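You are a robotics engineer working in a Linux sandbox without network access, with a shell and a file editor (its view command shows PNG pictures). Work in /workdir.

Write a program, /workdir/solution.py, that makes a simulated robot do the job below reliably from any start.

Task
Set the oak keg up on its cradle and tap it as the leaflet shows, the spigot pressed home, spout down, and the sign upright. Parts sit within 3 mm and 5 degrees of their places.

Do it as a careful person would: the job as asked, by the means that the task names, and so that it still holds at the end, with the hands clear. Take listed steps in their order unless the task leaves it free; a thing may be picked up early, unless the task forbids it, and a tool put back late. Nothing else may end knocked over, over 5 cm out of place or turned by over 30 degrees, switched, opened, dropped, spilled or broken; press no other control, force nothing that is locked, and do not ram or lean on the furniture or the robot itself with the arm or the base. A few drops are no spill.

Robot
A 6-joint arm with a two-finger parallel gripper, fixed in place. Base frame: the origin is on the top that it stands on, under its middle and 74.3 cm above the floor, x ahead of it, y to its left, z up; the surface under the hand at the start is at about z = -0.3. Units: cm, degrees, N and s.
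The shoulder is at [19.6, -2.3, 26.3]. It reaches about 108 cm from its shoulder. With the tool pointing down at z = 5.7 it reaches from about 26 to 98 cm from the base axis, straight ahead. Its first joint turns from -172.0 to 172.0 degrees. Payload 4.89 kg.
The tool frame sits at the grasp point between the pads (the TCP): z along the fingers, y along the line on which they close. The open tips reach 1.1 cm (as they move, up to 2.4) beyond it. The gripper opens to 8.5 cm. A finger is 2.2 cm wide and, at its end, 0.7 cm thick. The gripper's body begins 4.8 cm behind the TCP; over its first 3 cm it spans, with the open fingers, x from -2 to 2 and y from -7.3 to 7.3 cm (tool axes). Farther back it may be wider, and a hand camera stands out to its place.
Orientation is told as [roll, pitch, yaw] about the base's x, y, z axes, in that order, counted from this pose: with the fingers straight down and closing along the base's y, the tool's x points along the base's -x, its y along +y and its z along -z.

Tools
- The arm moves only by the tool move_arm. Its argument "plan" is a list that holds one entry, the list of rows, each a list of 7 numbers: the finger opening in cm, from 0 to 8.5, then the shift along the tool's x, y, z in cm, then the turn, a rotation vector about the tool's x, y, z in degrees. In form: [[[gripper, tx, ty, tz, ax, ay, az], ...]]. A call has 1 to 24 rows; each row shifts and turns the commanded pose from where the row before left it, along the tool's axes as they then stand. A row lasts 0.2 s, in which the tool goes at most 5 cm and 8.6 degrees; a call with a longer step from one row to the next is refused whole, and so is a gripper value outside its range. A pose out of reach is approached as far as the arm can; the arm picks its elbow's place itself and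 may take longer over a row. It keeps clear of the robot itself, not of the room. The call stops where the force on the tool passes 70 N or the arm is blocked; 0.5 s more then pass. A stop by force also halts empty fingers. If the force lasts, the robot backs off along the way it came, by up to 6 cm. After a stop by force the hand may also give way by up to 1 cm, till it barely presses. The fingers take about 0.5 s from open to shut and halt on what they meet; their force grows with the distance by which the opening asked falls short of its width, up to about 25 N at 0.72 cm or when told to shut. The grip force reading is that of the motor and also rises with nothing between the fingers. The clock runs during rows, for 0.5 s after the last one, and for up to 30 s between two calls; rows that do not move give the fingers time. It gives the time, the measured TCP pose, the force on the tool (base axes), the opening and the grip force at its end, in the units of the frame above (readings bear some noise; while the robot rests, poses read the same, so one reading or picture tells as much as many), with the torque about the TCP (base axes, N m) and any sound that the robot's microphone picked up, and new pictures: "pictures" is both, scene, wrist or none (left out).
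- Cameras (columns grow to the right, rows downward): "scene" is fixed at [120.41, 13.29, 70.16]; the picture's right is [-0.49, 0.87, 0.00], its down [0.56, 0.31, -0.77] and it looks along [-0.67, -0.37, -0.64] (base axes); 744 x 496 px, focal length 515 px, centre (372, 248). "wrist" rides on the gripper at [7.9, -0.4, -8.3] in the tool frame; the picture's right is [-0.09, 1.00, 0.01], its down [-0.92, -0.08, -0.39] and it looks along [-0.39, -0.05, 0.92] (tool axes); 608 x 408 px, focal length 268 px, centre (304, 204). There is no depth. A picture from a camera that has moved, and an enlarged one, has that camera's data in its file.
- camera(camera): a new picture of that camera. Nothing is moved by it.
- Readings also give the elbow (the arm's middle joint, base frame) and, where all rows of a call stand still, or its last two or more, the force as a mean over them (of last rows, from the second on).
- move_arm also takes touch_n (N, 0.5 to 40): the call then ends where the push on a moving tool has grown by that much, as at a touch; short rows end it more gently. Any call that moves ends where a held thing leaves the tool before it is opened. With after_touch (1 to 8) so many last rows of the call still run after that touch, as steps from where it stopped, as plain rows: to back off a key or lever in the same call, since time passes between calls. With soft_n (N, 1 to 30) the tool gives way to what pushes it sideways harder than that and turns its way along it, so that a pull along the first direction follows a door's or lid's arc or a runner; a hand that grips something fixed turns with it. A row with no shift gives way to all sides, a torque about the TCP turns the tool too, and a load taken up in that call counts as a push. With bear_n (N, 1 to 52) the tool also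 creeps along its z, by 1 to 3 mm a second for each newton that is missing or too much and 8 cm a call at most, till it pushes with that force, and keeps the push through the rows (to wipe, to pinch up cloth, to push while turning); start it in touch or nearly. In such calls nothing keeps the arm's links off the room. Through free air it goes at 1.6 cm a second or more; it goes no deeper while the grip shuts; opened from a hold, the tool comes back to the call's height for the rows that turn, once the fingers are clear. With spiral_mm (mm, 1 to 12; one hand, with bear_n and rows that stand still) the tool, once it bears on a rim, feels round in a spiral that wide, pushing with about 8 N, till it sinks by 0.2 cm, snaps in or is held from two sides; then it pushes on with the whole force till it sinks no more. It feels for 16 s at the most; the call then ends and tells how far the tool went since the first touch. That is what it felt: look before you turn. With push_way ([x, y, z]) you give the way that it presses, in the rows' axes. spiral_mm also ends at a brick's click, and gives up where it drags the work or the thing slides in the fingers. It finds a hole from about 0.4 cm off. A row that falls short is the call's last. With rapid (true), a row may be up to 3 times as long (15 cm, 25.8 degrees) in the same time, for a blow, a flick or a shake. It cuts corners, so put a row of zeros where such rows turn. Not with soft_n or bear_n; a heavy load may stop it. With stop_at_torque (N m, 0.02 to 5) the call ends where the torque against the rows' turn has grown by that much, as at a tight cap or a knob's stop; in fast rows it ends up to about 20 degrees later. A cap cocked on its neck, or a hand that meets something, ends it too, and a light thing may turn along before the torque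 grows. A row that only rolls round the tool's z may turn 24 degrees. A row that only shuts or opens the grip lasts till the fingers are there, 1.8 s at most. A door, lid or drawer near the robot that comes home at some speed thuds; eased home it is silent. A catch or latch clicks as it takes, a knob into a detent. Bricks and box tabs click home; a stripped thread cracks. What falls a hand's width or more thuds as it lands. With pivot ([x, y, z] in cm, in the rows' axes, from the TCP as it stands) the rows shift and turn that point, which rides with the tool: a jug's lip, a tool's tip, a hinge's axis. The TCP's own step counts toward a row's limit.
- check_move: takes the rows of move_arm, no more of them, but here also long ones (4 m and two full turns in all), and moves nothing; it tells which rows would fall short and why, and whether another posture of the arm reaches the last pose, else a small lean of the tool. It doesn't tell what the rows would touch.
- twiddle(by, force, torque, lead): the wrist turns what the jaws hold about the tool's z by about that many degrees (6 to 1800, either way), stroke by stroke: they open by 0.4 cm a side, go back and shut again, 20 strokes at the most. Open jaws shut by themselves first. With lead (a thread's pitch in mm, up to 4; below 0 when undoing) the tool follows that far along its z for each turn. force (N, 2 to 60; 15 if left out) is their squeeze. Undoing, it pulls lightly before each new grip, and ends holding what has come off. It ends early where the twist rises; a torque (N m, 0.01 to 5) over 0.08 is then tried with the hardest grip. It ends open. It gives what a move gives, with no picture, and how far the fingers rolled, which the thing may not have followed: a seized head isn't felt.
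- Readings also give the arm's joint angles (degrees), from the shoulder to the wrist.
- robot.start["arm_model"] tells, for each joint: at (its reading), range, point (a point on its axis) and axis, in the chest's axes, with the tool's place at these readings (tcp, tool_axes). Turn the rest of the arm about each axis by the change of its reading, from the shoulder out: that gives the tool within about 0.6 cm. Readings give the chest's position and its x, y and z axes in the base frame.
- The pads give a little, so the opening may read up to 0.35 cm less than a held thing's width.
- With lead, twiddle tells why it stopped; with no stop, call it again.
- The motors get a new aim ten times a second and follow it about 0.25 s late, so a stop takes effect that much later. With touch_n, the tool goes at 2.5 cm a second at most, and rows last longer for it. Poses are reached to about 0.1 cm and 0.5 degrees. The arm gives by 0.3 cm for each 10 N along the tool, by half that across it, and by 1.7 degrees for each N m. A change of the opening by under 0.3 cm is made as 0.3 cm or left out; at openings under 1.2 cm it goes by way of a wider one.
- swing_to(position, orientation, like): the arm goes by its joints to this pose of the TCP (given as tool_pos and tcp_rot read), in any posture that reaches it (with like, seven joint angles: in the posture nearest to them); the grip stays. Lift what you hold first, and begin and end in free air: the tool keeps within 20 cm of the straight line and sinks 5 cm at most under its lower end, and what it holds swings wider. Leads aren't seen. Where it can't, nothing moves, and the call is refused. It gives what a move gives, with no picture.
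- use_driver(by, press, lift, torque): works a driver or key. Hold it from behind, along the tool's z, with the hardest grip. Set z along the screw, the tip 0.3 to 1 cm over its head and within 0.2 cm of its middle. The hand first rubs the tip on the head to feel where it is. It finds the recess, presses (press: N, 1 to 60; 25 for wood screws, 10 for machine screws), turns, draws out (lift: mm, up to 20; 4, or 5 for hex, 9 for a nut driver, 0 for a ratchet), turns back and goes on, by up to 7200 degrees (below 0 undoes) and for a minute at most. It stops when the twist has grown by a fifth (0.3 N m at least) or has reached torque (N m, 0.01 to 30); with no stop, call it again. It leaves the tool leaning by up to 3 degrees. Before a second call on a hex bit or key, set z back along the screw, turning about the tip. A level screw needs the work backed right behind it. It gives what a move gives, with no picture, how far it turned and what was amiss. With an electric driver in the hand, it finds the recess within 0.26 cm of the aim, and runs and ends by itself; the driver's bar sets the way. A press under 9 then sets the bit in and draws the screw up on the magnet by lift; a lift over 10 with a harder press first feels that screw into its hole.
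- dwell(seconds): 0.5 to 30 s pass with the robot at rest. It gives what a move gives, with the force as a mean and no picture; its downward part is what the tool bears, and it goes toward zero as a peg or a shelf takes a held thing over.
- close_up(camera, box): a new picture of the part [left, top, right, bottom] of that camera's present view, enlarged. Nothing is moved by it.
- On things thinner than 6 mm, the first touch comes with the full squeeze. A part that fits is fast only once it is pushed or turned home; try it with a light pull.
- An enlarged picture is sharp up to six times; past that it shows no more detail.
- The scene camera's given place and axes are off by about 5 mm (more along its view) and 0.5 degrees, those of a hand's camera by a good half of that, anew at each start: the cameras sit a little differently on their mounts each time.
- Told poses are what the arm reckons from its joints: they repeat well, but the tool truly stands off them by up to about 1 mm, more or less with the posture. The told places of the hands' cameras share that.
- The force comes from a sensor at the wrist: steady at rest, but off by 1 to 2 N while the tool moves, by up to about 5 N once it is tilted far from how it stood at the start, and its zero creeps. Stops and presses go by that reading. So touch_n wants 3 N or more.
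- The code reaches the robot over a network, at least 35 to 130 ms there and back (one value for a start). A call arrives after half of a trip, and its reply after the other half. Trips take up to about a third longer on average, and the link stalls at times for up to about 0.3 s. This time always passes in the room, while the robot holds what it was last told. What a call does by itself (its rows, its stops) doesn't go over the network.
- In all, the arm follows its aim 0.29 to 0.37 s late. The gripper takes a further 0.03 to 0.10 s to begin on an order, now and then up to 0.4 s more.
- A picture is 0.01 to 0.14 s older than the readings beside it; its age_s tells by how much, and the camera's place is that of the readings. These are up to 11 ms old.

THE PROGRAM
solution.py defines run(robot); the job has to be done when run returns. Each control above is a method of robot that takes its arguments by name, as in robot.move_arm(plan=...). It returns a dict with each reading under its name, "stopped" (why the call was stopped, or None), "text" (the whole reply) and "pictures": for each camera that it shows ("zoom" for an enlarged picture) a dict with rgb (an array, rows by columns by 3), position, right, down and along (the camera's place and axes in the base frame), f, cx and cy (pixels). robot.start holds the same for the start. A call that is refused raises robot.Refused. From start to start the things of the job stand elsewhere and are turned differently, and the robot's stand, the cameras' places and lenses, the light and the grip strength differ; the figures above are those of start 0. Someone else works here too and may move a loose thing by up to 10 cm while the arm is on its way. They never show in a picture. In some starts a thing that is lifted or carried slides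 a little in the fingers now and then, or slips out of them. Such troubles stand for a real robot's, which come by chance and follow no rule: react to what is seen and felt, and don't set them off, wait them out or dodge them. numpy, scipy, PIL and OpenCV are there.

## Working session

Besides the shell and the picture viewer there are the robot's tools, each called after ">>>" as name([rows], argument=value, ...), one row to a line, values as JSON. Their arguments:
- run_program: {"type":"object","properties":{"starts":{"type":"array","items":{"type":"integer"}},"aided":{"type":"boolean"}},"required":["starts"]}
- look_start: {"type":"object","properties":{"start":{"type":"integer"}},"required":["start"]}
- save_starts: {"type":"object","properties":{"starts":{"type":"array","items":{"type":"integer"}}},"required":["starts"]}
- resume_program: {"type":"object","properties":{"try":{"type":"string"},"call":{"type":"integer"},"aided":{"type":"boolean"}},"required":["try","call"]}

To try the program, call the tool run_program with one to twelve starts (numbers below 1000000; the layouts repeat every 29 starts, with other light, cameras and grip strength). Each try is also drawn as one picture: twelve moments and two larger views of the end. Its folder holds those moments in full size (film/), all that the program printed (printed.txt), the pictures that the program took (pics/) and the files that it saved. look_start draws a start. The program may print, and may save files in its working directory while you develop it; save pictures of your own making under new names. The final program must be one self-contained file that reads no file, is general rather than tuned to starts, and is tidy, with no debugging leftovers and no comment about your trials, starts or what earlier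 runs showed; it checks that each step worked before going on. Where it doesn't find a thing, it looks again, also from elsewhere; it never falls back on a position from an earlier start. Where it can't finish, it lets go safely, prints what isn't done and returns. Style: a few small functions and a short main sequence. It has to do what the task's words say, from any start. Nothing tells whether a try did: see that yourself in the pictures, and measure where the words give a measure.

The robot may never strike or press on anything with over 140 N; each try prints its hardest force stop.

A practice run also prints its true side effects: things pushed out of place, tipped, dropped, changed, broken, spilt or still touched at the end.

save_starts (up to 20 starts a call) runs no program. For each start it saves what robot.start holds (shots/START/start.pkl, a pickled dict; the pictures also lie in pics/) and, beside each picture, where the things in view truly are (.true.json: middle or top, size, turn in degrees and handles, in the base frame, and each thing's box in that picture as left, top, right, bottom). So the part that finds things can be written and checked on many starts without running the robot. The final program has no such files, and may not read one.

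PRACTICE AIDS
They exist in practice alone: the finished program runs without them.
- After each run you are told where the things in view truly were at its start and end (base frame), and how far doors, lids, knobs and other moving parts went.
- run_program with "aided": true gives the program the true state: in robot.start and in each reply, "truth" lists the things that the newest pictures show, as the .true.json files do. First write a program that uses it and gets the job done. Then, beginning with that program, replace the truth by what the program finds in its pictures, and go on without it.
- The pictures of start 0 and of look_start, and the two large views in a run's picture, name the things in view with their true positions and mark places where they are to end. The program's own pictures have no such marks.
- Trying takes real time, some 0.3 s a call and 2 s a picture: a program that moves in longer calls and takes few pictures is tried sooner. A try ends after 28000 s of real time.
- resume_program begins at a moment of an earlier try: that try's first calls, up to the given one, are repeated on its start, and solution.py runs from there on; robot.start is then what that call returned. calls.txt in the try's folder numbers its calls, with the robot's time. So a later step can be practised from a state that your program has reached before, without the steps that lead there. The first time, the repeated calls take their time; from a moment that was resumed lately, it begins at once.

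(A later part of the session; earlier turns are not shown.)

```bash
cd /workdir && cat src/80_handling.py src/90_main.py; cat dev/tail_rec.py
```

```text
# ---------------------------------------------------------------- handling things

def notice_moved(bench, view, thing):
    """Mark the loose things round a thing that the view should show and doesn't."""
    for other in bench.loose():
        screen = bench.bodies(other)
        if 0 < norm(other.middle - thing.middle) < 22 and view.sees(other.body.corners, screen).mean() > 0.7:
            other.known = fit_pose(other.shape, [view], other.pose, RESTING, 0.3, screen)[1] > 0.3 / max(thing.tries, 1) ** 0.5
            print('DBG   neighbour', other.name, round(fit_pose(other.shape, [view], other.pose, RESTING, 0.3, screen)[1], 2))
            if not other.known:
                raise Trouble(f'the {other.name} is not where it was')


def grasp(bench, thing, hold, take):
    """Shut the fingers on a thing, after a last look at it from close by."""
    arm, planned = bench.arm, thing.pose
    arm.opening = take.opening
    if not bench.travel(take.away, take.posture):
        raise Trouble(f'there is no way to the {thing.name}')
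    notice_moved(bench, arm.look(), thing)
    pose, agreed = refit(thing.shape, [arm.look(thing.body.corners)], planned, UNMOVED, bench.bodies(thing))
    print('DBG before', thing.name, offset(planned, pose).round(2), round(agreed, 2), 'lean', round(180 - tilt(take.tool)), 'cost', round(hold.cost), round(take.cost))
    if agreed < DOUBTFUL or norm(apply(pose - planned, thing.shape.corners), axis=1).max() > 0.5:
        thing.pose, thing.known = pose, False
        raise Trouble(f'the {thing.name} is not where it was')
    tool = pose @ inv(planned) @ take.tool
    touched = arm.slide_to(tool, 0.5, touch_n=5)
    if not touched or norm((tool - arm.tool)[:3, 3]) < 0.25:
        arm.set_opening(0)
    print('DBG grip', arm.width, round(hold.grip.width, 2), arm.force, touched)
    if abs(arm.width - hold.grip.width) > 0.35:
        arm.set_opening(take.opening)
        arm.slide_to(take.away, 1.5)
        thing.known = False
        raise Trouble(f'the fingers did not get the {thing.name}')
    held = inv(arm.tool) @ tool @ hold.pose
    bench.held, bench.hold, bench.held_width = thing, shift(y=-(held @ hold.grip.frame)[1, 3]) @ held, arm.width


def measure_hold(bench, view):
    """Correct how the thing sits in the hand, by the hand camera's view and one from the scene camera."""
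    thing, tool = bench.held, bench.arm.tool
    from_afar = bench.arm.look(apply(tool @ bench.hold, thing.shape.corners), 'scene')
    from_afar.doubt = bench.scene_doubt
    pose, both = refit(thing.shape, [view, from_afar], tool @ bench.hold, IN_HAND, bench.bodies(), tool)
    agreed = max(both, agreement(thing.shape, [view], [pose], bench.bodies()))
    print('DBG hold', (offset(tool @ bench.hold, pose)).round(2), round(both, 2), round(agreement(thing.shape, [view], [pose], bench.bodies()), 2))
    if agreed < DOUBTFUL:
        raise Trouble(f'the {thing.name} does not sit in the hand as it should')
    bench.hold = inv(tool) @ pose


def lift(bench):
    arm = bench.arm
    arm.slide_to(shift(z=1 + HOVER) @ arm.aim, 0.7)
    bench.check_hold()
    measure_hold(bench, arm.look(apply(arm.tool @ bench.hold, bench.held.shape.corners)))


def carry(bench, place):
    """Bring the held thing close to a place; return the stance there, or None where there is no way."""
    there = stance_at(bench.held, place, bench.hold, bench.arm.width, bench.obstacles(), -0.1)
    return there if there and bench.travel(there.hover, there.posture) else None


def line_up(bench, place, gap):
    """See the held thing and its place in one picture, and bring it to the gap before the place; return the goal."""
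    arm, thing, base = bench.arm, bench.held, place.base
    view = arm.look(np.r_[apply(arm.tool @ bench.hold, thing.shape.corners), apply(place.goal, thing.shape.corners)])
    measure_hold(bench, view)
    screen = bench.bodies(base) + thing.shape.moved(arm.tool @ bench.hold)
    mark = place.mark.moved(scale=bench.scale) if place.mark else base.shape
    pose, agreed = fit_pose(mark, [view], base.pose, [0.06, 0.06, 0.05, 0.1, 0.1, 0.2], 0.2, screen)
    print('DBG base', offset(base.pose, pose).round(2), round(agreed, 2))
    goal = thing.likeness(pose @ place.seat, arm.tool @ bench.hold)
    if clearance(joints_for(goal @ inv(bench.hold), np.sign(arm.joints[4])), arm.width, bench.obstacles()) < -0.25:
        raise Trouble(f'the {thing.name} has slid too far in the fingers')
    tool = shift(*-(place.entry + gap) * place.way) @ goal @ inv(bench.hold)
    if not arm.slide_to(tool, 0.5, touch_n=4) and gap < 0.5:
        arm.settle_at(tool)
    bench.check_hold()
    print('DBG over', offset(goal, arm.tool @ bench.hold).round(2), arm.force)
    return goal


def missing(bench, place, goal):
    """How far the held thing has yet to go in."""
    return (goal - bench.arm.tool @ bench.hold)[:3, 3] @ place.way


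def lower_in(bench, place, goal):
    """Lower the thing till it touches, and feel round for the opening if that is early; tell whether it is in."""
    arm = bench.arm
    for _ in range(2):
        if missing(bench, place, goal) > 0.12 and -arm.force @ place.way < 3:
            arm.slide_to(shift(*(missing(bench, place, goal) + 0.5) * place.way) @ arm.aim, 0.15, touch_n=4)
            print('DBG down', offset(goal, arm.tool @ bench.hold).round(2), arm.force)
    if missing(bench, place, goal) > 0.3 and place.push:
        arm.follow([arm.aim] * 2, bear_n=place.push, spiral_mm=3, push_way=(place.way @ arm.aim[:3, :3]).tolist())
        print('DBG spiral', offset(goal, arm.tool @ bench.hold).round(2), arm.force)
    return missing(bench, place, goal) < 0.35 or not place.entry


def feel_in(bench, place, goal):
    """Enter in small steps, dodging the rim, till the thing snaps in or bears on its seat; tell whether it is in."""
    arm, way = bench.arm, place.way
    rim = place.entry - 0.15 if place.push > TIGHT else 0.35
    zero, dodge, jams, arm.heard = arm.feel(), [], 0, ''
    for _ in range(35):
        force = arm.feel(*dodge, 0.2 * way) - zero
        bench.check_hold()
        against, left = -force @ way, missing(bench, place, goal)
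        aside = force + against * way
        jammed = against > 1.3 and left > rim
        jams += jammed
        print('DBG step', offset(goal, arm.tool @ bench.hold).round(2)[:3], (force @ goal[:3, :3]).round(1), 'JAM' * int(jammed))
        if 'snap' in arm.heard or against > place.push and not jammed or left < (-1.0 if place.mark else -0.4):
            return 'snap' in arm.heard or not place.mark
        if jams > 5:
            break
        dodge = [-0.2 * way, 0.07 * aside / norm(aside)] if jammed else [0.02 * aside / max(1, norm(aside) / 3) * (against > 1.3)]
    return False


def draw_keg_home(bench, place):
    """The push on the spigot slides the keg along its cradle: draw it back by the spigot."""
    for _ in range(2):
        back = missing(bench, place, place.base.place.goal @ place.seat) - 0.05
        if back < -0.06:
            print('DBG pull', back)
            bench.arm.feel(back * place.way)


def insert(bench, place):
    """Set the held thing into its place, aiming anew where it does not go in."""
    arm, enter = bench.arm, lower_in if place.base is bench.board else feel_in
    for _ in range(3 if place.base is bench.board else 1):
        line_up(bench, place, 0.7)
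        clear = arm.aim
        entered = enter(bench, place, line_up(bench, place, 0.3))
        bench.check_hold()
        if entered:
            return
        arm.slide_to(shift(*-1.5 * place.way) @ clear, 0.5)
    place.base.known = place.base is bench.board
    raise Trouble(f'the {bench.held.name} did not go in')


def release(bench, there):
    """Ease the push, let go and draw back."""
    arm, thing = bench.arm, bench.held
    if norm(arm.force) > 7:
        arm.follow([arm.tool] * 2)
    for one in bench.riders(thing) + [thing]:
        one.pose = arm.tool @ bench.hold @ inv(thing.pose) @ one.pose
    bench.held = None
    arm.set_opening(there.opening)
    arm.slide_to(arm.aim @ inv(there.tool) @ there.away, 1.5)


def put(bench, places):
    """Carry the held thing to the first of the places that can be reached, set it in, and see how it sits."""
    thing, keg = bench.held, bench.named('keg')[0]
    for place in places:
        there = carry(bench, place)
        if there:
            insert(bench, place)
            if place.mark:
                draw_keg_home(bench, place)
            release(bench, there)
            inspect(bench, [thing] + (bench.riders(thing) if place.base is bench.board else [keg] + bench.riders(keg)))
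            print('DBG inspected', thing.name, offset(thing.likeness(place.goal, thing.pose), thing.pose).round(2))
            return
    raise Trouble(f'there is no way to put the {thing.name} there')


def press_home(bench, thing):
    """Press a tight part that has stuck short of its seat with the shut fingers."""
    arm = bench.arm
    on_top = shift(z=thing.shape.corners[:, 2].max() + tip_reach(0)) @ DOWN
    there = stance_at(thing, Place(thing, np.eye(4)), inv(on_top), 0, bench.obstacles(thing))
    arm.opening = 0
    if not there or not bench.travel(there.hover, there.posture):
        raise Trouble(f'there is no way to press the {thing.name}')
    arm.slide_to(there.tool, 0.3, touch_n=4)
    arm.follow([arm.aim] * 12, bear_n=48)
    arm.slide_to(there.away, 1.0)
    inspect(bench, [thing, thing.place.base])


def move(bench, thing, places):
    """Take a thing to one of the places or one stop nearer to them; tell whether there is a grip for that."""
    plan = Planner(bench, thing).next_move(places)
    if plan:
        hold, take, place = plan
        hold.cost += 15         # a further try will differ
        grasp(bench, thing, hold, take)
        lift(bench)
        put(bench, [place])
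    return bool(plan)


# ---------------------------------------------------------------- the job

# The leaflet's steps: part, what it goes on, its seat there, how far it enters, the push, the way in.
STEPS = [('rail', 'board', shift(-RAIL_X, 0, -SLOT_DEPTH) @ turn(z=90), SLOT_DEPTH, 10),
         ('rail', 'board', shift(RAIL_X, 0, -SLOT_DEPTH) @ turn(z=90), SLOT_DEPTH, 10),
         ('saddle', 'board', shift(0, SADDLE_Y, SADDLE_Z), 1.4, 10),
         ('saddle', 'board', shift(0, -SADDLE_Y, SADDLE_Z), 1.4, 10),
         ('dish', 'board', shift(0, TAP_Y, -SLOT_DEPTH), SLOT_DEPTH, 8),
         ('keg', 'board', shift(z=KEG_Z), 1.5, 0),
         ('spigot', 'keg', shift(0, HEAD_Y - 3.95, TAP_Z), 1.9, 15, (0, 1, 0), TAP_HOLE),
         ('handle', 'spigot', shift(z=1.2 - 1.77), 1.8, 1.3),
         ('bung', 'keg', shift(z=NECK_TOP - 1), 1.0, 30),
         ('peg', 'bung', shift(z=1.0), 1.6, 25),
         ('sign', 'board', shift(*SIGN_AT, -SLOT_DEPTH), SLOT_DEPTH, 8)]


def assign_places(bench):
    """The parts in the leaflet's order, each with its place."""
    parts = []
    for name, base, seat, entry, *how in STEPS:
        parts.append(next(thing for thing in bench.named(name) if thing not in parts))
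        parts[-1].place = Place(bench.named(base)[0], scaled(seat, bench.scale), entry * bench.scale, *how)
    return parts


def sits(part, strictly=False):
    if not part.known:
        return False
    middle, corner, turned = part.place.miss(part)
    return corner < 0.28 and turned < 4 if strictly else middle < 0.3 and turned < 5


def recover(bench):
    """Put down what is still in the hand, and find what is lost."""
    if bench.held:
        put(bench, stops(bench, bench.held))
    for thing in bench.things:
        thing.sought = not thing.known and (thing.sought or not find_again(bench, thing, thing.rests, searches=2))


def advance(bench, part):
    """Bring a part nearer to being fitted, or move a thing that is in its way."""
    place = part.place
    if not part.known and not find_again(bench, part, part.rests):
        raise GiveUp(f'the {part.name} was not found')
    if place.push > TIGHT and place.miss(part)[0] < place.entry - 0.15:
        return press_home(bench, part)
    others = [thing for thing in bench.loose() if thing is not part]
    near = [thing for thing in others if thing.body.gap(np.array([part.middle, place.goal[:3, 3]]), 9) < 9]
    for thing in [thing for thing in others if bench.over_board(thing) and not thing.tries] + [part] + near:
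        if move(bench, thing, [place] if thing is part else stops(bench, thing)):
            return None
    raise GiveUp(f'no grip takes the {part.name} to its place')


def assemble(bench, parts):
    """Work at the first part that does not sit in its place, till all do."""
    for _ in range(50):
        try:
            recover(bench)
            for part in parts:
                part.fitted = sits(part, part.tries < 3 and (not part.fitted or part.name == 'keg'))
            part = next((part for part in parts if not part.fitted), None)
            if part is None:
                return
            part.tries += 1
            if part.tries > 12:
                raise GiveUp(f'the {part.name} could not be fitted')
            advance(bench, part)
        except Trouble as trouble:
            print(trouble)


def run(robot):
    bench = Bench(robot)
    survey(bench)
    parts = assign_places(bench)
    assemble(bench, parts)
    inspect(bench, bench.named('keg') + [part for part in parts if part.name != 'keg'])
    for part in parts: print('DBG final', part.name, np.round(part.place.miss(part), 2), part.known)


# ---- dev recorder
import pickle as _pk, time as _tm, traceback as _tb, os as _os
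_run = run
class _Rec:
    def __init__(s, robot):
        s._r = robot; s.start = robot.start; s.Refused = robot.Refused; s.n = 0
        if s.start['time_s'] > 0: s.start = dict(_pk.load(open('/workdir/shots/0/start.pkl', 'rb')), time_s=s.start['time_s'])
        s.f = open('rec.pkl', 'wb'); _pk.dump(robot.start, s.f); s.busy = 0
    def __getattr__(s, name):
        def call(**kw):
            t = _tm.time(); r = getattr(s._r, name)(**kw); s.n += 1; s.busy += _tm.time() - t
            q = dict(r); q['pictures'] = {k: dict(p, rgb=cv2.imencode('.png', p['rgb'])[1]) for k, p in r.get('pictures', {}).items()}
            _pk.dump((name, kw, q), s.f)
            if r.get('stopped') and 'as much as was asked' not in r['stopped']: print(f'  STOP {r["stopped"]}')
            for k in r:
                if 'sound' in k or 'heard' in k: print(f'  SOUND {k}: {r[k]}')
            return r
        return call
_print = print
_rec = None
def print(*a):
    with open('log.txt', 'a') as f: _print(f'[{_rec.n if _rec else 0}]', *a, file=f)
    if not str(a[0]).startswith(('DBG', '  ')): _print(*a)
def run(robot):
    global _rec
    np.set_printoptions(precision=3, suppress=True, linewidth=200); cv2.setNumThreads(1)
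    _rec = _Rec(robot); t = _tm.time()
    try: _run(_rec)
    except _Done: pass
    except Exception: print(_tb.format_exc())
    print('real %.0f s, robot %.0f s, cpu %.0f' % (_tm.time() - t, _rec.busy, _tm.process_time())); _rec.f.close()

# ---- dev: state dumps and resume
import json as _js
_cfg = _js.load(open('/workdir/dev/cfg.json'))
def _dump(bench, tag):
    a = bench.arm; r = a.robot; a.robot = None
    import sys; sys.modules.setdefault(Bench.__module__, type(sys)('m')).__dict__.update({k: globals()[k] for k in ('Bench', 'Arm', 'Thing', 'Shape', 'View', 'Grip', 'Place')})
    _pk.dump(bench, open(f'state_{_rec.n}_{tag}.pkl', 'wb')); a.robot = r
_survey, _advance = survey, advance
def survey(bench):
    if _rec.start['time_s'] > 0:
        import sys; sys.modules.setdefault(Bench.__module__, type(sys)('m')).__dict__.update({k: globals()[k] for k in ('Bench', 'Arm', 'Thing', 'Shape', 'View', 'Grip', 'Place')})
        bench.__dict__.update(_pk.load(open(_cfg['state'], 'rb')).__dict__); bench.arm.robot = _rec; bench.arm.heard = ''
        _rec.n = int(_cfg['state'].split('_')[-2])
        for t in bench.things:
            if t.name != 'leaflet': t.__dict__.update({k: v for k, v in Thing(t.name, bench.scale).__dict__.items() if k not in t.__dict__ or k in ('shape', 'grips', 'rests')})
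    else:
        _survey(bench)
class _Done(BaseException): pass
def advance(bench, part):
    for t in bench.things: t.views = []
    _dump(bench, part.name)
    if part.name == _cfg.get('stop') or _rec.n > _cfg.get('most', 900): raise _Done()
    print('DBG ====', part.name, part.known and np.round(part.place.miss(part), 2))
    _advance(bench, part)
if _cfg.get('patch'): exec(open(_cfg['patch']).read())
```

```bash
cd /workdir && cat src/40_vision.py src/70_finding.py
```

```text
# ---------------------------------------------------------------- pictures

DOUBTFUL, LIKELY, SURE = 0.45, 0.58, 0.76      # agreements of a model with the pictures


def read(image, pixels):
    """The image's values at an array of pixels."""
    pixels = (pixels - 0.5).astype(np.float32)
    return cv2.remap(image, pixels[..., 0], pixels[..., 1], cv2.INTER_LINEAR)


def squared_gradient(image, blur):
    """The colour gradient with its angle doubled, so that both signs of an edge count alike."""
    image = cv2.GaussianBlur(image, (0, 0), blur)
    gx, gy = (cv2.Scharr(image, -1, *order, scale=1 / 32) for order in ((1, 0), (0, 1)))
    total = np.ones((1, 3), np.float32)
    return np.dstack([cv2.transform(gx * gx - gy * gy, total), cv2.transform(2 * gx * gy, total)])


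def doubled(normals):
    return np.stack([normals[..., 0] ** 2 - normals[..., 1] ** 2, 2 * normals[..., 0] * normals[..., 1]], -1)


def camera_pose(picture):
    axes = Rotation.from_matrix(np.c_[picture['right'], picture['down'], picture['along']])
    return shift(*picture['position']) @ turn(*axes.as_rotvec(degrees=True))


class View:
    """A picture, its camera, and what of the robot stood in it."""

    def __init__(self, picture, mount, robot_shape):
        self.rgb = picture['rgb']
        self.focal, self.centre = picture['f'], np.array([picture['cx'], picture['cy']])
        self.size = np.array(self.rgb.shape[1::-1])
        self.told = camera_pose(picture)
        self.pose = self.told @ mount
        self.robot_shape = robot_shape
        self.doubt = 0.0            # how far aside all that it shows may be, against other views

    @property
    def tones(self):
        return 16 * np.sqrt(self.rgb.astype(np.float32) + 20)

    @cached_property
    def gradient(self):
        return squared_gradient(self.tones, 0.8)

    @cached_property
    def grain(self):
        return max(0.6, float(np.median(norm(self.gradient[::3, ::3], axis=2))) ** 0.5)

    def weights(self, screen):
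        """How much each pixel tells about the bench: most straight down, nothing on the robot or on the screen."""
        free = np.zeros(self.size[::-1], np.uint8)
        free[2:-2, 2:-2] = 1
        for solid in self.robot_shape.solids + screen.solids:
            points = np.concatenate([share * solid + (1 - share) * solid[:48, None] for share in (0.2, 0.5)]).reshape(-1, 3)
            ahead = np.r_[solid, points][apply(inv(self.pose), np.r_[solid, points])[:, 2] > 1]
            if len(ahead) > 4:
                cv2.fillConvexPoly(free, cv2.convexHull(self.project(ahead).astype(np.int32)), 0)
        rays = (grid(*map(np.arange, self.size)).swapaxes(0, 1) - self.centre) / self.focal
        steep = -(rays @ self.pose[2, :2] + self.pose[2, 2]) / np.sqrt(1 + (rays ** 2).sum(2))
        return (cv2.erode(free, np.ones((9, 9))) * np.maximum(steep - 0.35, 0) * 3).astype(np.float32)

    def project(self, points):
        points = (points - self.pose[:3, 3]) @ self.pose[:3, :3]
        return points[..., :2] / np.maximum(points[..., 2:], 0.01) * self.focal + self.centre

    def covers(self, pixels):
        return ((pixels > 4) & (pixels < self.size - 4)).all(-1)

    def sees(self, points, screen=Shape()):
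        eye = self.pose[:3, 3]
        seen = self.covers(self.project(points))
        seen[seen] = ~self.robot_shape.hides(eye, points[seen], 0.06) & ~screen.hides(eye, points[seen], -0.02)
        return seen

    def trace(self, edges, pose):
        """Pixels, normals and pixels per cm of the edge points of a shape at the pose."""
        points = apply(pose, edges[:, :3])
        pixels = self.project(points)
        along = self.project(apply(pose, edges[:, :3] + 0.01 * edges[:, 3:])) - pixels
        zoom = self.focal / ((points - self.pose[:3, 3]) @ self.pose[:3, 2])
        return pixels, along[:, ::-1] * [1, -1] / norm(along, axis=1, keepdims=True), zoom

    def nearest_edges(self, pixels, normals, reach):
        """How far along each normal the likeliest edge lies, and its strength in grains (0 for none)."""
        steps = np.arange(-int(reach.max()) - 2, int(reach.max()) + 3)
        gradient = read(self.gradient, pixels[:, None] + steps[:, None] * normals[:, None])
        strength = np.sqrt(np.maximum((gradient * doubled(normals)[:, None]).sum(2), 0)) / self.grain
        before, here, after, steps = strength[:, :-2], strength[:, 1:-1], strength[:, 2:], steps[1:-1]
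        peak = (here >= before) & (here > after) & (here > 2.2) & (np.abs(steps) <= reach[:, None] + 0.5)
        best = np.arange(len(pixels)), (peak * here ** 0.6 * np.exp(-1.5 * (steps / reach[:, None]) ** 2)).argmax(1)
        bend = np.minimum(before + after - 2 * here, -1e-6)[best]
        return steps[best[1]] + np.clip((before - after)[best] / (2 * bend), -1, 1), (peak * here)[best]


def visible_edges(shape, view, pose, screen):
    edges = shape.outline((inv(pose) @ view.pose)[:3, 3])
    return edges[view.sees(apply(pose, edges[:, :3]), screen)]


def agreement(shape, views, poses, screen):
    """The share of the shape's edges that the views show, each at its pose; hidden edges count a little."""
    found, count = 0, 10
    for view, pose in zip(views, poses):
        edges = shape.outline((inv(pose) @ view.pose)[:3, 3])
        seen = view.sees(apply(pose, edges[:, :3]), screen)
        count += np.where(seen, 1, 0.1).sum()
        if seen.any():
            pixels, normals, zoom = view.trace(edges[seen], pose)
            reach = np.maximum(0.06 * zoom, 1.0)
            distance, strength = view.nearest_edges(pixels, normals, reach)
            found += np.minimum(strength / 4, 1) @ (np.abs(distance) < reach)
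    return found / count


def edge_equations(view, edges, poses, reach):
    """Per edge point: how far off its edge lies, how far that is trusted, how far off it may be,
    how it moves from the first of the poses to each of the others, and with the view's doubt."""
    if not len(edges):
        return np.zeros((4 + len(poses), 0))
    pixels, normals, zoom = view.trace(edges, poses[0])
    distance, strength = view.nearest_edges(pixels, normals, np.maximum(reach * zoom, 1.5))
    trust = 0.15 * strength ** 2 / (strength ** 2 + 25) / (0.3 ** 2 + (0.01 * zoom) ** 2)
    moves = [((view.project(apply(pose, edges[:, :3])) - pixels) * normals).sum(1) for pose in poses[1:]]
    return np.array([distance, trust, np.maximum(0.5 * reach * zoom, 0.7), *moves, *normals.T * zoom * view.doubt])


def fit_pose(shape, views, guess, spread, reach=0.4, screen=Shape(), axes=np.eye(4)):
    """The pose near the guess at which the shape's edges meet those in the views, and their agreement.

    spread tells how far the guess may be off along and about the given axes; the screen hides edges.
    """
    if not views:
        return guess, 0.0
    pivot = shift(*(apply(guess, shape.middle) - axes[:3, 3])) @ axes
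    ways, rest = np.diag(spread)[np.flatnonzero(spread)].astype(float), inv(pivot) @ guess
    count, x = len(ways), np.zeros(len(ways) + 2 * len(views))

    def asides():
        return [shift(*view.pose[:3, :2] @ aside * view.doubt) for view, aside in zip(views, x[count:].reshape(-1, 2))]

    for number, reach in enumerate(np.geomspace(reach, 0.06, 7)):
        poses = np.array([pivot @ nudge((x[:count] + step) @ ways) @ rest for step in 1e-3 * np.eye(count + 1, count, -1)])
        if number in (0, 3):
            seen = [visible_edges(shape, view, poses[0], screen) for view in views]
        equations = [edge_equations(view, edges, aside @ poses, reach) for view, edges, aside in zip(views, seen, asides())]
        distance, trust, limit, *moves = np.hstack(equations)[:-2]
        slopes, step = np.r_[1e3 * np.array(moves), block_diag(*[rows[-2:] for rows in equations])], 0 * x
        for _ in range(5):
            weighted = slopes * trust / (1 + ((step @ slopes - distance) / limit) ** 2) ** 2
            prior = 1 / (1 + (np.arange(len(x)) < count) * (x + step) ** 2 / 3)
            step = np.linalg.solve(weighted @ slopes.T + np.diag(prior), weighted @ distance - prior * x)
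        x += step
        x[count:] = np.clip(x[count:], -3, 3)
    pose = pivot @ nudge(x[:count] @ ways) @ rest
    return pose, agreement(shape, views, [aside @ pose for aside in asides()], screen)


def refit(shape, views, guess, spread, screen, axes=np.eye(4)):
    """Fit a shape near the guess; where that agrees badly, also from a little further off in all ways."""
    best = fit_pose(shape, views, guess, spread, 0.35, screen, axes)
    if best[1] < SURE:
        wide = np.array(spread) * 4
        pivot = shift(*(apply(guess, shape.middle) - axes[:3, 3])) @ axes
        starts = [pivot @ nudge(side * way) @ inv(pivot) @ guess for way in np.diag(wide) for side in (-2, -1, 1, 2)]
        fits = [fit_pose(shape, views, start, wide, 0.45, screen, axes) for start in [guess] + starts]
        other = max(fits, key=lambda fit: fit[1])
        best = other if other[1] > max(best[1] + 0.08, LIKELY) else best
    return best


class Relief:
    """The level and upright edges on which several views agree, at each height over a patch of the bench."""

    def __init__(self, views, frame, half_x, half_y, pitch, screen=Shape()):
        self.views, self.pitch, self.corner = views, pitch, frame @ shift(-half_x, -half_y)
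        self.size = round(2 * half_x / pitch), round(2 * half_y / pitch)
        self.layers, self.sources = {}, []
        for view in views:
            zoom = pitch * view.focal / (inv(frame) @ view.pose)[2, 3]
            tones = cv2.GaussianBlur(view.tones, (0, 0), np.clip(0.35 * zoom, 0.1, 5))
            self.sources.append((view, np.dstack([tones, view.weights(screen) * np.float32(min(zoom, 2) / 1.5)])))

    def layer(self, level):
        if level not in self.layers:
            self.layers[level] = self.compute_layer(level)
        return self.layers[level]

    def compute_layer(self, level):
        total = np.zeros((3, *self.size[::-1]), np.float32)
        count = np.full((2, *self.size[::-1]), 0.5, np.float32)
        for view, image in self.sources:
            plane = inv(view.pose) @ self.corner @ shift(z=level * self.pitch)
            lens = np.array([[view.focal, 0, view.centre[0] - 0.5], [0, view.focal, view.centre[1] - 0.5], [0, 0, 1]])
            image = cv2.warpPerspective(image, lens @ plane[:3, [0, 1, 3]] * [self.pitch, self.pitch, 1], self.size,
                                        flags=cv2.INTER_LINEAR | cv2.WARP_INVERSE_MAP)
            left, top, width, height = cv2.boundingRect((image[..., 3] > 0).astype(np.uint8))
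            if width and height:
                rows, columns = slice(top, top + height), slice(left, left + width)
                weight = image[rows, columns, 3]
                a, b = cv2.split(squared_gradient(image[rows, columns, :3], 0.9))
                gain = weight / (cv2.magnitude(a, b) + 10)
                eye = (inv(plane)[:3, 3] / self.pitch).astype(np.float32)
                y, x = (np.float32(axis) - at for axis, at in zip(np.ogrid[rows, columns], eye[1::-1]))
                aslant = 1 / (x * x + y * y + 0.1 * eye[2] ** 2)
                total[:, rows, columns] += gain * [a, b, aslant * (a * (y * y - x * x) - 2 * b * x * y)]
                count[:, rows, columns] += weight, weight * aslant * (x * x + y * y)
        return total / count[[0, 0, 1]]

    def match(self, edges):
        """How well edge points suit the layers, for every shift of them."""
        total = np.zeros(self.size[::-1], np.float32)
        height, width = total.shape
        places = (edges[:, :3] / self.pitch).round().astype(int)
        for (x, y, level), weights in zip(places, np.c_[-doubled(edges[:, 3:5]), edges[:, 5] ** 8]):
            part = total[max(-y, 0):height - max(y, 0), max(-x, 0):width - max(x, 0)]
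            for image, weight in zip(self.layer(level), weights):
                if abs(weight) > 0.1 and abs(x) < width and abs(y) < height:
                    cv2.scaleAdd(image[max(y, 0):height + min(y, 0), max(x, 0):width + min(x, 0)], weight, part, part)
        return total / len(edges)

    def footprint(self, shape):
        mask = np.zeros(self.size[::-1], np.uint8)
        for solid in shape.moved(inv(self.corner), 1 / self.pitch).solids:
            cv2.fillConvexPoly(mask, cv2.convexHull(solid[:, :2].round().astype(np.int32)), 1)
        return mask > 0

    def candidates(self, shape, rest, yaws, count, where=True):
        """The likeliest poses, with scores, of a shape that lies as rest tells, shifted and turned on the patch."""
        lying = shape.moved(rest)
        sky = lying.middle + [0, 0, 1000]
        edges = lying.outline(sky)
        edges = edges[~lying.hides(sky, edges[:, :3] + [0, 0, 0.9], 0.05)]
        edges = np.r_[edges, lying.edges[(np.abs(lying.edges[:, 5]) > 0.95) & (lying.edges[:, 2] > 1.5)]]
        edges = edges[::len(edges) // 100 + 1]
        best = np.full(self.size[::-1], -1, np.float32)
        best_yaw = np.zeros_like(best)
        for yaw in yaws:
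            score = self.match(Shape(edges=edges).moved(turn(z=yaw)).edges)
            length = (turn(z=yaw)[1::-1, 0] * (np.ptp(edges[:, 0]) + 0.5) / self.pitch).round().astype(int)
            runs_on = np.minimum(np.roll(score, length, (0, 1)), np.roll(score, -length, (0, 1)))
            score -= 0.8 * np.maximum(runs_on, 0)       # a long line is no part
            best_yaw[score > best] = yaw
            best = np.maximum(best, score)
        peaks = np.argwhere((best == maximum_filter(best * where, 7)) & (best > 0.1))
        peaks = sorted(map(tuple, peaks), key=lambda peak: -best[peak])[:count]
        return [(best[y, x], self.corner @ shift(x * self.pitch, y * self.pitch) @ turn(z=best_yaw[y, x]) @ rest)
                for y, x in peaks]


# ---------------------------------------------------------------- finding things

# From where the board is measured: azimuth from the robot's side, slant, height, and roll of the wrist.
HIGH_STATIONS = [(0, 0, 42, 0), (0, 0, 42, 120), (100, 35, 42, 90), (0, 40, 42, 0), (-100, 35, 42, -90), (180, 20, 42, -120)]
LOW_STATIONS = [(0, 15, 22, -100), (0, 0, 22, 60)]


def sight_board(bench, views, near=None):
    """The board's pose in the views, wherever it is or near a pose, and its agreement."""
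    shape = KINDS['board'].shape.moved(scale=bench.scale)
    if near is None:
        found = Relief(views, shift(45), 60, 100, 0.5).candidates(shape, shift(z=1), range(0, 360, 3), 4)
    else:
        relief = Relief(views, near, 20, 22, 0.25)
        found = [one for z in np.arange(-4, 4.1, 0.5) for one in relief.candidates(shape, shift(z=z), (-2, -1, 0, 1, 2), 1)]
    spread, reach = ([1, 1, 0.5, 0.1, 0.1, 2], 0.8) if near is None else ([1, 1, 1, 1, 1, 1], 0.4)
    fits = [fit_pose(shape, views, pose, spread, reach) for _, pose in sorted(found, key=lambda one: -one[0])[:4]]
    return max(fits, key=lambda fit: fit[1], default=(None, 0))


def levelled(pose, z=None):
    return shift(*pose[:2, 3], pose[2, 3] if z is None else z) @ turn(z=heading(pose[:3, 0]))


def find_board(bench):
    """The board's rough pose, proposed by the scene camera or else by the hand camera, and confirmed from above."""
    def outlooks():
        yield [bench.arm.look(camera='scene')]
        for azimuth in 0, -45, 45, -90, 90:
            if bench.face(SHOULDER * [1, 1, 0] + 55 * slanted(azimuth, 90), distance=55):
                yield [bench.arm.look()]
                yield [bench.arm.look(camera='scene')]

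    for views in outlooks():
        pose, agreed = sight_board(bench, views)
        if agreed > 0.3 and bench.face(levelled(pose, 1)[:3, 3], distance=43):
            pose, agreed = sight_board(bench, [bench.arm.look()], levelled(pose, 1))
            if agreed > 0.55:
                return levelled(pose, 1)
    raise Trouble('the board was not found')


def calibrate(bench, stations, earlier=()):
    """Measure the board's pose, the kit's size and how the hand camera sits; return the sightings of the board."""
    rough, arm, sightings = bench.board.pose, bench.arm, list(earlier)
    corners = grid((-11, 11), (-15, 10), [0]).reshape(-1, 3)
    middle, front = apply(rough, corners.mean(0)), heading(SHOULDER - rough[:3, 3])
    for azimuth, slant, height, roll in stations:
        if bench.face(middle, slanted(front + azimuth, slant), height / np.cos(np.radians(slant)), roll):
            view = arm.look(apply(rough, corners))
            pose, agreed = sight_board(bench, [view], rough)
            if agreed > 0.55:
                sightings.append((view, apply(inv(view.pose) @ pose, corners * bench.scale)))
    if len(sightings) < 4:
        raise Trouble('the board could not be measured')

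    def misses(x):
        board = apply(rough @ shift(*x[:3]) @ turn(z=x[3]), corners * (bench.scale + x[4]))
        pairs = [(apply(inv(view.told @ nudge(x[5:])), board), seen) for view, seen in sightings]
        angles = np.ravel([a[:, :2] / a[:, 2:] - b[:, :2] / b[:, 2:] for a, b in pairs])
        return np.r_[angles / 0.001, x[5:] / 0.5]

    x = least_squares(misses, np.zeros(11), loss='soft_l1').x
    print('DBG calib', len(sightings), x.round(3), np.abs(misses(x)).max(), bench.scale + x[4])
    bench.scale += x[4]
    bench.things[0] = Thing('board', bench.scale, rough @ shift(*x[:3]) @ turn(z=x[3]))
    arm.mounts['wrist'] = nudge(x[5:])
    return sightings


def calibrate_scene(bench, views):
    """Measure how the scene camera sits, by its views of the board."""
    pose, _ = sight_board(bench, views, bench.board.pose)
    pose, agreed = fit_pose(bench.board.shape, views, bench.board.pose if pose is None else pose, [0.5] * 6, 0.3,
                            bench.bodies(bench.board))
    print('DBG scene', offset(bench.board.pose, pose).round(2), agreed, offset(views[0].told, bench.board.pose @ inv(pose) @ views[0].told).round(2))
    if agreed > DOUBTFUL:
        bench.arm.mounts['scene'] = inv(views[0].told) @ bench.board.pose @ inv(pose) @ views[0].told
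        bench.scene_doubt = 0.12


def fly_over(bench, side=UP):
    """Views of the whole bench."""
    spots = [(x, y) for y, xs in ((-14, (-44, -22, 0, 22, 44)), (14, (44, 22, 0, -22, -44))) for x in xs]
    views = []
    for x, y in spots:
        spot = bench.top @ shift(x, y)
        if bench.face(spot[:3, 3], side, 43 / side[2]):
            views += [bench.arm.look(), bench.arm.look(apply(spot, circle(14, 0).edges[:, :3]))]
    return views


def sharpest(views, point, screen, count=6):
    seeing = [view for view in views if view.sees(point[None], screen)[0]]
    return sorted(seeing, key=lambda view: norm(view.pose[:3, 3] - point) / view.focal)[:count]


def proposals(bench, thing, relief, rests):
    """Poses at which the relief's views seem to show the thing, with their merits, the best first."""
    supports = [other for other in bench.things if other.floors and other.known]
    floors = [(0, ~relief.footprint(sum((support.body for support in supports), Shape())))]
    floors += [(z, relief.footprint(support.body)) for support in supports for z in support.floors if thing.grips]
    step, found = min(15, np.degrees(2.2 * relief.pitch / thing.shape.radius)), []
    for (z, where), rest in itertools.product(floors, rests):
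        if where.any() and (rest[2, 2] > 0.99 or z in (0, bench.board.floors[-1])):
            yaws = np.arange(0, (thing.repeat or 1) if abs(rest[2, 2]) > 0.99 else 360, step)
            found += relief.candidates(thing.shape, shift(z=z) @ rest, yaws, 25, where)
    screen, others, tried, fits = bench.bodies(thing), bench.bodies(thing, *supports), [], []
    for score, pose in sorted(found, key=lambda one: -one[0]):
        new = all(norm(pose - other) > 0.7 for other in tried)
        if new and len(tried) < 6 + 2 * len(rests) and others.gap(apply(pose, thing.shape.skin), 1) > -0.35:
            tried.append(pose)
            views = sharpest(relief.views, apply(pose, thing.shape.middle), others)
            pose, agreed = fit_pose(thing.shape, views, pose, RESTING, 0.4, screen)
            fits.append((score * agreed ** 2, pose))
    return sorted(fits, key=lambda fit: -fit[0])


def close_ups(bench, things):
    """A view of each thing from where the camera is; over the board, they are set right by the board's edges."""
    board, views = bench.board, [bench.arm.look(thing.body.corners) for thing in things]
    pose, agreed = board.pose, 0
    if bench.over_board(things[0]):
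        pose, agreed = fit_pose(board.shape, [bench.arm.look(board.body.corners)], board.pose, [0.07, 0.07, 0.03, 0, 0, 0.1],
                                0.25, bench.bodies(board))
        print('DBG   register', offset(board.pose, pose).round(2), round(agreed, 2))
    for view in views:
        view.pose, view.doubt = board.pose @ inv(pose) @ view.pose if agreed > LIKELY else view.pose, 0.06
    return views


def inspect(bench, things, resting=False):
    """Look at things closely, from two sides of the first, and correct their poses; tell how well that one agrees."""
    first, seen = things[0], []
    front, heights = heading(SHOULDER - first.middle), first.body.corners[:, 2]
    crown = np.r_[first.middle[:2], heights.max() - 0.3 * np.ptp(heights)]
    for azimuth in 50, -50, 140, -140:
        side = slanted(front + azimuth, 38)
        if len(seen) < 2 and bench.face(crown, side, 19 + first.shape.radius, screen=bench.bodies(first, *bench.riders(first))):
            seen.append(close_ups(bench, things))
    for number, thing in reversed(list(enumerate(things))):
        thing.views, screen = [views[number] for views in seen], bench.bodies(thing)
        if resting:
            pose, agreed = fit_pose(thing.shape, thing.views, thing.pose, RESTING, 0.4, screen)
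            agreed *= abs(apply(pose - thing.pose, thing.shape.middle)[2]) < 0.6
        else:
            pose, agreed = refit(thing.shape, thing.views, thing.pose, FREE, screen)
        print('DBG   seen', thing.name, offset(thing.pose, pose).round(2), round(agreed, 2))
        thing.known = agreed > LIKELY
        thing.pose = pose if thing.known else thing.pose
    return agreed


def find_tap_hole(bench, keg):
    """Turn the keg's pose end for end if the tap hole is in its other head."""
    hole = TAP_HOLE.moved(scale=bench.scale)

    def shows(pose):
        if pose[2, 1] > 0.7 or not bench.face(apply(pose, hole.middle), UP - pose[:3, 1], 26):
            return 0.3
        view = bench.arm.look(apply(pose, hole.corners))
        return refit(hole, [view], pose, [0.1, 0.1, 0.1, 0, 0, 0], bench.bodies(keg))[1]

    agreed = shows(keg.pose)
    print('DBG tap hole', agreed)
    if agreed < DOUBTFUL and shows(keg.pose @ turn(z=180)) > agreed + 0.1:
        keg.pose = keg.pose @ turn(z=180)


def find_top_edge(sign):
    """Note the lettering of the standing sign; later, turn its pose over if the lettering is upside down."""
    middle = shift(*sign.shape.middle)
    view = min(sign.views, key=lambda view: abs(abs(angle(view.pose[:3, 3] - sign.middle, sign.pose[:3, 1]) - 90) - 90))
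    side = np.sign((view.pose[:3, 3] - sign.middle) @ sign.pose[:3, 1])
    points = grid(side * np.linspace(-2.4, 2.4, 48), [0.3 * side], np.linspace(-1.5, 1.5, 30))[:, 0]
    letters = cv2.blur(read(view.tones, view.project(apply(sign.pose @ middle, points))).sum(2), (3, 3))
    if sign.lettering is None:
        sign.lettering = letters - letters[::-1, ::-1]
    if (letters * sign.lettering).sum() < 0:
        sign.pose = sign.pose @ middle @ turn(y=180) @ inv(middle)


def find(bench, thing, relief, rests):
    """Go through the proposals for a thing till a close look confirms one."""
    last, seen = thing.pose, []
    found = proposals(bench, thing, relief, rests)
    for merit, thing.pose in found[:4]:
        if merit > max(0.04, 0.4 * found[0][0]) and all(agreed < SURE for agreed, *_ in seen):
            seen.append((inspect(bench, [thing], RESTING), thing.pose, thing.views))
            print('DBG found', thing.name, np.round([m for m, _ in found[:4]], 2), round(seen[-1][0], 2), thing.middle.round(2), round(tilt(thing.pose), 1))
    agreed, pose, thing.views = max(seen, key=lambda one: one[0], default=(0, None, []))
    thing.known = agreed > LIKELY
    thing.pose = pose if thing.known else last
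    if thing.known and thing.name == 'keg':
        find_tap_hole(bench, thing)
    if thing.known and thing.name == 'sign':
        find_top_edge(thing)
    if thing.home is None:
        thing.home = thing.pose
    return thing.known


def look_around(bench, point, first):
    """Views of the bench round a point, from above and from three sides."""
    spot, views = shift(*point[:2], bench.top[2, 3]), []
    for side in [UP] + [slanted(first + azimuth, 28) for azimuth in (0, 120, 240)]:
        if bench.face(spot[:3, 3], side, 38):
            views += [bench.arm.look(), bench.arm.look(apply(spot, circle(12, 0).edges[:, :3]))]
    return views


def relief_of(bench, views, pitch, patch=None):
    """The relief of the whole bench or of a patch of it."""
    screen = bench.bodies(*[thing for thing in bench.things if thing.floors]) + TRUNK
    if patch is None:
        return Relief(views, bench.top, *BENCH_HALF, pitch, screen)
    return Relief(views, shift(*patch[:2], bench.top[2, 3]), 24, 24, pitch, screen)


def new_reliefs(bench, pitch, near=None):
    """Reliefs from new views, round a point and all over the bench, from ever other sides."""
    front = heading(-bench.top[:3, 1])
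    for azimuth in 0, 70, -70:
        if near is not None:
            yield relief_of(bench, look_around(bench, near, front + azimuth), pitch, near)
        yield relief_of(bench, fly_over(bench, slanted(front + azimuth, 25)), pitch)


def find_again(bench, thing, rests, searches=6):
    """Search for a thing where it was last, round there, and all over the bench; tell whether it was found."""
    headroom, near = bench.headroom, None if thing.pose is None else thing.middle
    try:
        bench.keep_above(max(headroom, np.ptp(thing.shape.corners[:, 2]) + 1.5))
        thing.known = near is not None and inspect(bench, [thing]) > LIKELY + 0.07
        reliefs = itertools.islice(new_reliefs(bench, 0.4 if thing.name == 'keg' else 0.2, near), searches)
        return thing.known or any(find(bench, thing, relief, rests) for relief in reliefs)
    finally:
        bench.headroom = headroom


def find_leaflet(bench, relief):
    """The leaflet, which is the tallest thing on the bench and has a size of its own."""
    for relief in itertools.chain([relief], new_reliefs(bench, 0.4)):
        found = [(merit, size, pose) for size in (0.94, 0.965, 0.99)
                 for merit, pose in proposals(bench, Thing('leaflet', size), relief, [np.eye(4)])]
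        merit, size, pose = max(found, key=lambda one: one[0], default=(0, 0, None))
        print('DBG leaflet', np.round(sorted(-one[0] for one in found)[:8], 3), size, Thing('leaflet', size, pose).middle.round(1))
        if merit > 0.04:
            return Thing('leaflet', size, pose)
    raise GiveUp('the leaflet was not found')


def survey(bench):
    """Find everything on the bench: first the board, then what is tall, then the rest."""
    bench.things = [Thing('board', bench.scale, find_board(bench))]
    sightings = calibrate(bench, HIGH_STATIONS)
    views = fly_over(bench)
    from_afar = bench.arm.look(bench.board.body.corners, 'scene')
    relief = relief_of(bench, views, 0.4)
    bench.things.append(find_leaflet(bench, relief))
    bench.headroom, keg, on_chock = 16, Thing('keg', bench.scale), [shift(z=CHOCK_Z * bench.scale)]
    bench.things.append(keg)
    if not find(bench, keg, relief, on_chock) and not find_again(bench, keg, on_chock):
        raise GiveUp('the keg was not found')
    bench.things.append(Thing('chock', bench.scale, levelled(keg.pose, bench.top[2, 3])))
    bench.headroom = 8
    views += [view for view, _ in calibrate(bench, LOW_STATIONS, sightings)]
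    for view in views:
        view.pose = view.told @ bench.arm.mounts['wrist']
    for names in ('rack', 'stand', 'rail', 'rail', 'saddle', 'saddle', 'spigot'), ('dish', 'bung', 'peg', 'sign', 'handle'):
        relief = relief_of(bench, views, 0.2)
        for name in names:
            bench.things.append(Thing(name, bench.scale))
            find(bench, bench.things[-1], relief, bench.things[-1].rests[:1])
    calibrate_scene(bench, [from_afar, bench.arm.look(bench.board.body.corners, 'scene')])
    bench.headroom = 0
```

```bash
cd /workdir && cat dev/st.py dev/ed.py L S; cat dev/plan_all.py; cat dev/pics.py dev/crop.py; ls runs | tail -20; df -h /workdir | tail -1
```

```text
# helpers: load a state dump with the current sol classes
import pickle, sys, glob, numpy as np
sys.path.insert(0,'/workdir/dev')
import sol
from sol import *
from replay import *
np.set_printoptions(precision=2,suppress=True,linewidth=200)
class U(pickle.Unpickler):
    def find_class(s,m,n):
        if hasattr(sol,n) and not m.startswith(('numpy','builtins')): return getattr(sol,n)
        return super().find_class(m,n)
def state(pat):
    f=sorted(glob.glob('/workdir/runs/'+pat))[-1]; return U(open(f,'rb')).load()
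def terms(joints,opening,obstacles,most=9):
    tool=tool_at(joints); points=apply(tool,hand_shape(round(opening,1)).skin); upper_arm,forearm,wrist=link_points(joints)
    apart=lambda a,b: norm(a[:,None]-b,axis=2).min()
    d=dict(lee=leeway(joints).min(),hand=obstacles.gap(points,most),arm=obstacles.gap(np.r_[forearm,wrist],most+5)-5,mount=MOUNTING.gap(upper_arm,most+6)-6,tr=TRUNK.gap(points,most),trw=TRUNK.gap(wrist,most+5)-5,uh=apart(upper_arm,points[::20])-8,uw=apart(upper_arm,wrist)-10,fh=apart(forearm,points[::20])-4.5)
    return {k:round(float(v),2) for k,v in d.items() if v<2.5}
def views_of(b,calls,n0,n1,base=0):
    V=[]
    for n in range(base+1,n1+1):
        nm,kw,r=calls[n-base-1]
        if nm=='move_arm': b.arm.reading=r
        if n>=n0 and r['pictures'] and kw.get('camera')=='wrist': V.append(b.arm.view(list(decode(r)['pictures'].values())[0]))
    return V
def sub(f,a,b,n=1):
    f='/workdir/src/'+f if not f.startswith(('/','dev')) else f
    s=open(f).read(); assert a in s,(f,a); open(f,'w').write(s.replace(a,b) if n==0 else s.replace(a,b,n))
def between(f,a,b,new):
    f='/workdir/src/'+f; s=open(f).read(); i=s.index(a); j=s.index(b,i+1) if b else len(s); open(f,'w').write(s[:i]+new+s[j:])
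#!/bin/bash
# L [run-glob]: show a log (default newest)
d=$(ls -dt /workdir/runs/${1:-}* | head -1); sed 's/DBG //; s/  */ /g; s/\[ /[/g; s/ \]/]/g' $d/log.txt | cut -c1-${W:-140}
#!/bin/bash
# S runprefix: short summary of each log
for d in $(ls -d /workdir/runs/${1}*); do echo "## $(basename $d)"; python3 - $d <<'P'
import sys,re
out=[]; fs=[]; hs=[]
for l in open(sys.argv[1]+'/log.txt'):
    l=re.sub(r'  +',' ',l.rstrip()).replace('[ ','[').replace(' ]',']'); m=re.match(r'\[(\d+)\] (.*)',l)
    if not m: out.append(l[:150]); continue
    n,t=m.groups()
    if t.startswith('DBG found'): w=re.match(r'DBG found (\w+) \[(\S+).*?\] (\S+)',t); fs.append(f'{w[1][:3]}{w[3][1:]}')
    elif t.startswith('DBG hold'): hs.append(float(t.split()[-2]))
    elif t.startswith('DBG ===='): w=t.split(); out.append(f'{n}:{w[2]}' + (t[t.index('['):] if '[' in t and float(w[3][1:])<2 else ''))
    elif t.startswith('DBG final'):
        v=list(map(float,t[t.index('[')+1:t.index(']')].split()))
        if v[0]>0.15 or v[2]>2.5 or 'False' in t: out.append(t[4:])
    elif 'JAM' in t: out.append('J')
    elif t.startswith('DBG spiral'): out.append('spiral')
    elif t.startswith('DBG pull'): out.append('pull'+t[8:14])
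    elif 'SOUND' in t: out.append('<'+t.split(': ')[1]+'>')
    elif 'STOP' in t:
        if 'sank' not in t: out.append(f'\n  {n} '+t[:70])
    elif not t.startswith('DBG'): out.append(f'\n  {n} '+t[:150])
print(' '.join(fs),'| hold min',min(hs,default=0)); print(' '.join(out))
P
done
import sol, util, sys, time
from sol import *
NM={'cradle rail':'rail','cradle saddle':'saddle','small oak keg':'keg','spigot handle':'handle','wooden bung':'bung','vent peg':'peg','copper drip dish':'dish','chalk sign':'sign','wooden spigot':'spigot'}
def from_truth(s):
    T=util.truth(s); S=[t for t in T if 'wooden spigot' in t['name']][0]; R=[t for t in T if 'rail' in t['name']][0]; sc=R['size'][0]/17.02; z=R['foot_top_z'][0]
    b=Bench.__new__(Bench); b.scale=sc; b.held=None; b.headroom=0
    sp=shift(*S['centre'][:2],z+4*sc)@turn(z=S['yaw'])@shift(y=-2.25*sc)
    rack=sp@shift(5.5*sc,0,-4*sc); B=rack@shift(-22,-11.1,1.6*sc)
    b.things=[Thing('board',sc,B),Thing('rack',sc,rack),Thing('stand',sc,B@shift(38.6,9.05,-1.6*sc)),Thing('chock',sc,B@shift(-25,-1,-1.6*sc)),Thing('spigot',sc,sp),Thing('keg',sc,B@shift(-25,-1,5.05*sc))]
    for t in T:
        n=NM.get(t['name'])
        if 'leaf' in t['name']: b.things.append(Thing('leaflet',t['size'][0]/41.8,shift(*t['centre'][:2],z)@turn(z=t['yaw'])@shift(y=-t['size'][1]/2)))
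        elif n not in('keg','spigot'): b.things.append(Thing(n,sc,shift(*t['centre'][:2],t['foot_top_z'][0])@turn(z=t['yaw'])))
    return b
if __name__=='__main__':
  for s in map(int,sys.argv[1:]):
    b=from_truth(s); out=[]
    for name,base,seat,entry,*how in STEPS:
        place=Place(b.named(base)[0],scaled(seat,b.scale),entry*b.scale,*how)
        L=[o for o in b.named(name) if not o.fitted]
        if not L: b.things.append(Thing(name,b.scale,place.goal)); b.things[-1].place=place; b.things[-1].fitted=True; continue
        th=L[0]; t=time.time(); P=Planner(b,th); h=P.shared_hold(P.here,place)
        out.append(f"{name}:"+(f"{h.cost:.0f}/{P.stance(P.here,h).cost:.0f}/{P.stance(place,h).cost:.0f}" +('F' if min(P.stance(place,h).posture,P.stance(P.here,h).posture)<0 else '')+('T' if norm(offset(th.likeness(th.pose,P.stance(P.here,h).tool@h.pose),P.stance(P.here,h).tool@h.pose)[3:])>5 and th.repeat else '')+(f'L{180-tilt(P.stance(P.here,h).tool):.0f}' if h.cost>30 else '') if h else 'NONE')+(f'({time.time()-t:.0f}s)' if time.time()-t>4 else ''))
        th.pose=place.goal; th.place=place; th.fitted=True
    print(s,' '.join(out),flush=True)
# pics.py run base n1 n2 ... : tile the pictures of these calls
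import sys,glob; from replay import *; import util
run=sorted(glob.glob(f'/workdir/runs/{sys.argv[1]}*'))[-1].split('/')[-1]; st,calls=load(run); base=int(sys.argv[2]); ims=[]
for n in sys.argv[3:]:
    n=int(n)
    while not calls[n-base-1][2]['pictures']: n-=1
    im=list(decode(calls[n-base-1][2])['pictures'].values())[0]['rgb'].copy(); cv2.putText(im,str(n),(5,20),0,.7,(255,255,0),2); ims.append(cv2.resize(im,(486,326),interpolation=cv2.INTER_AREA))
util.tile(ims,3,'/workdir/tmp/a.png')
# crop.py run x y z half n0 n1 [base]: crops round a point from all pictures in a range of calls
from st import *
import util
run=sorted(glob.glob(f'/workdir/runs/{sys.argv[1]}*'))[-1].split('/')[-1]; st,calls=load(run); P=np.array(list(map(float,sys.argv[2:5]))); half=float(sys.argv[5]); base=int(sys.argv[8]) if len(sys.argv)>8 else 0; ims=[]
for n in range(int(sys.argv[6]),int(sys.argv[7])+1):
    for p in decode(calls[n-base-1][2])['pictures'].values():
        v=View(p,shift(0.4),Shape()); u=v.project(P)
        if v.covers(u):
            h=half*v.focal/norm(v.pose[:3,3]-P); im=cv2.resize(cv2.getRectSubPix(p['rgb'],(int(2*h),)*2,tuple(u)),(200,200),interpolation=cv2.INTER_CUBIC); cv2.putText(im,str(n),(3,15),0,.5,(255,255,0),1); ims.append(im)
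util.tile(ims[::len(ims)//18+1],6,'/workdir/tmp/b.png')
009_start2
009_start3
009_start4
009_start6
009_start7
009_start8
009_start9
010_start7
011_start7
012_start7
013_start7
014_start7
015_start7
016_start7
017_start8
019_start0
019_start8
020_start0
020_start10
020_start8
/dev/vda        252G  3.7G   78G   5% /
```

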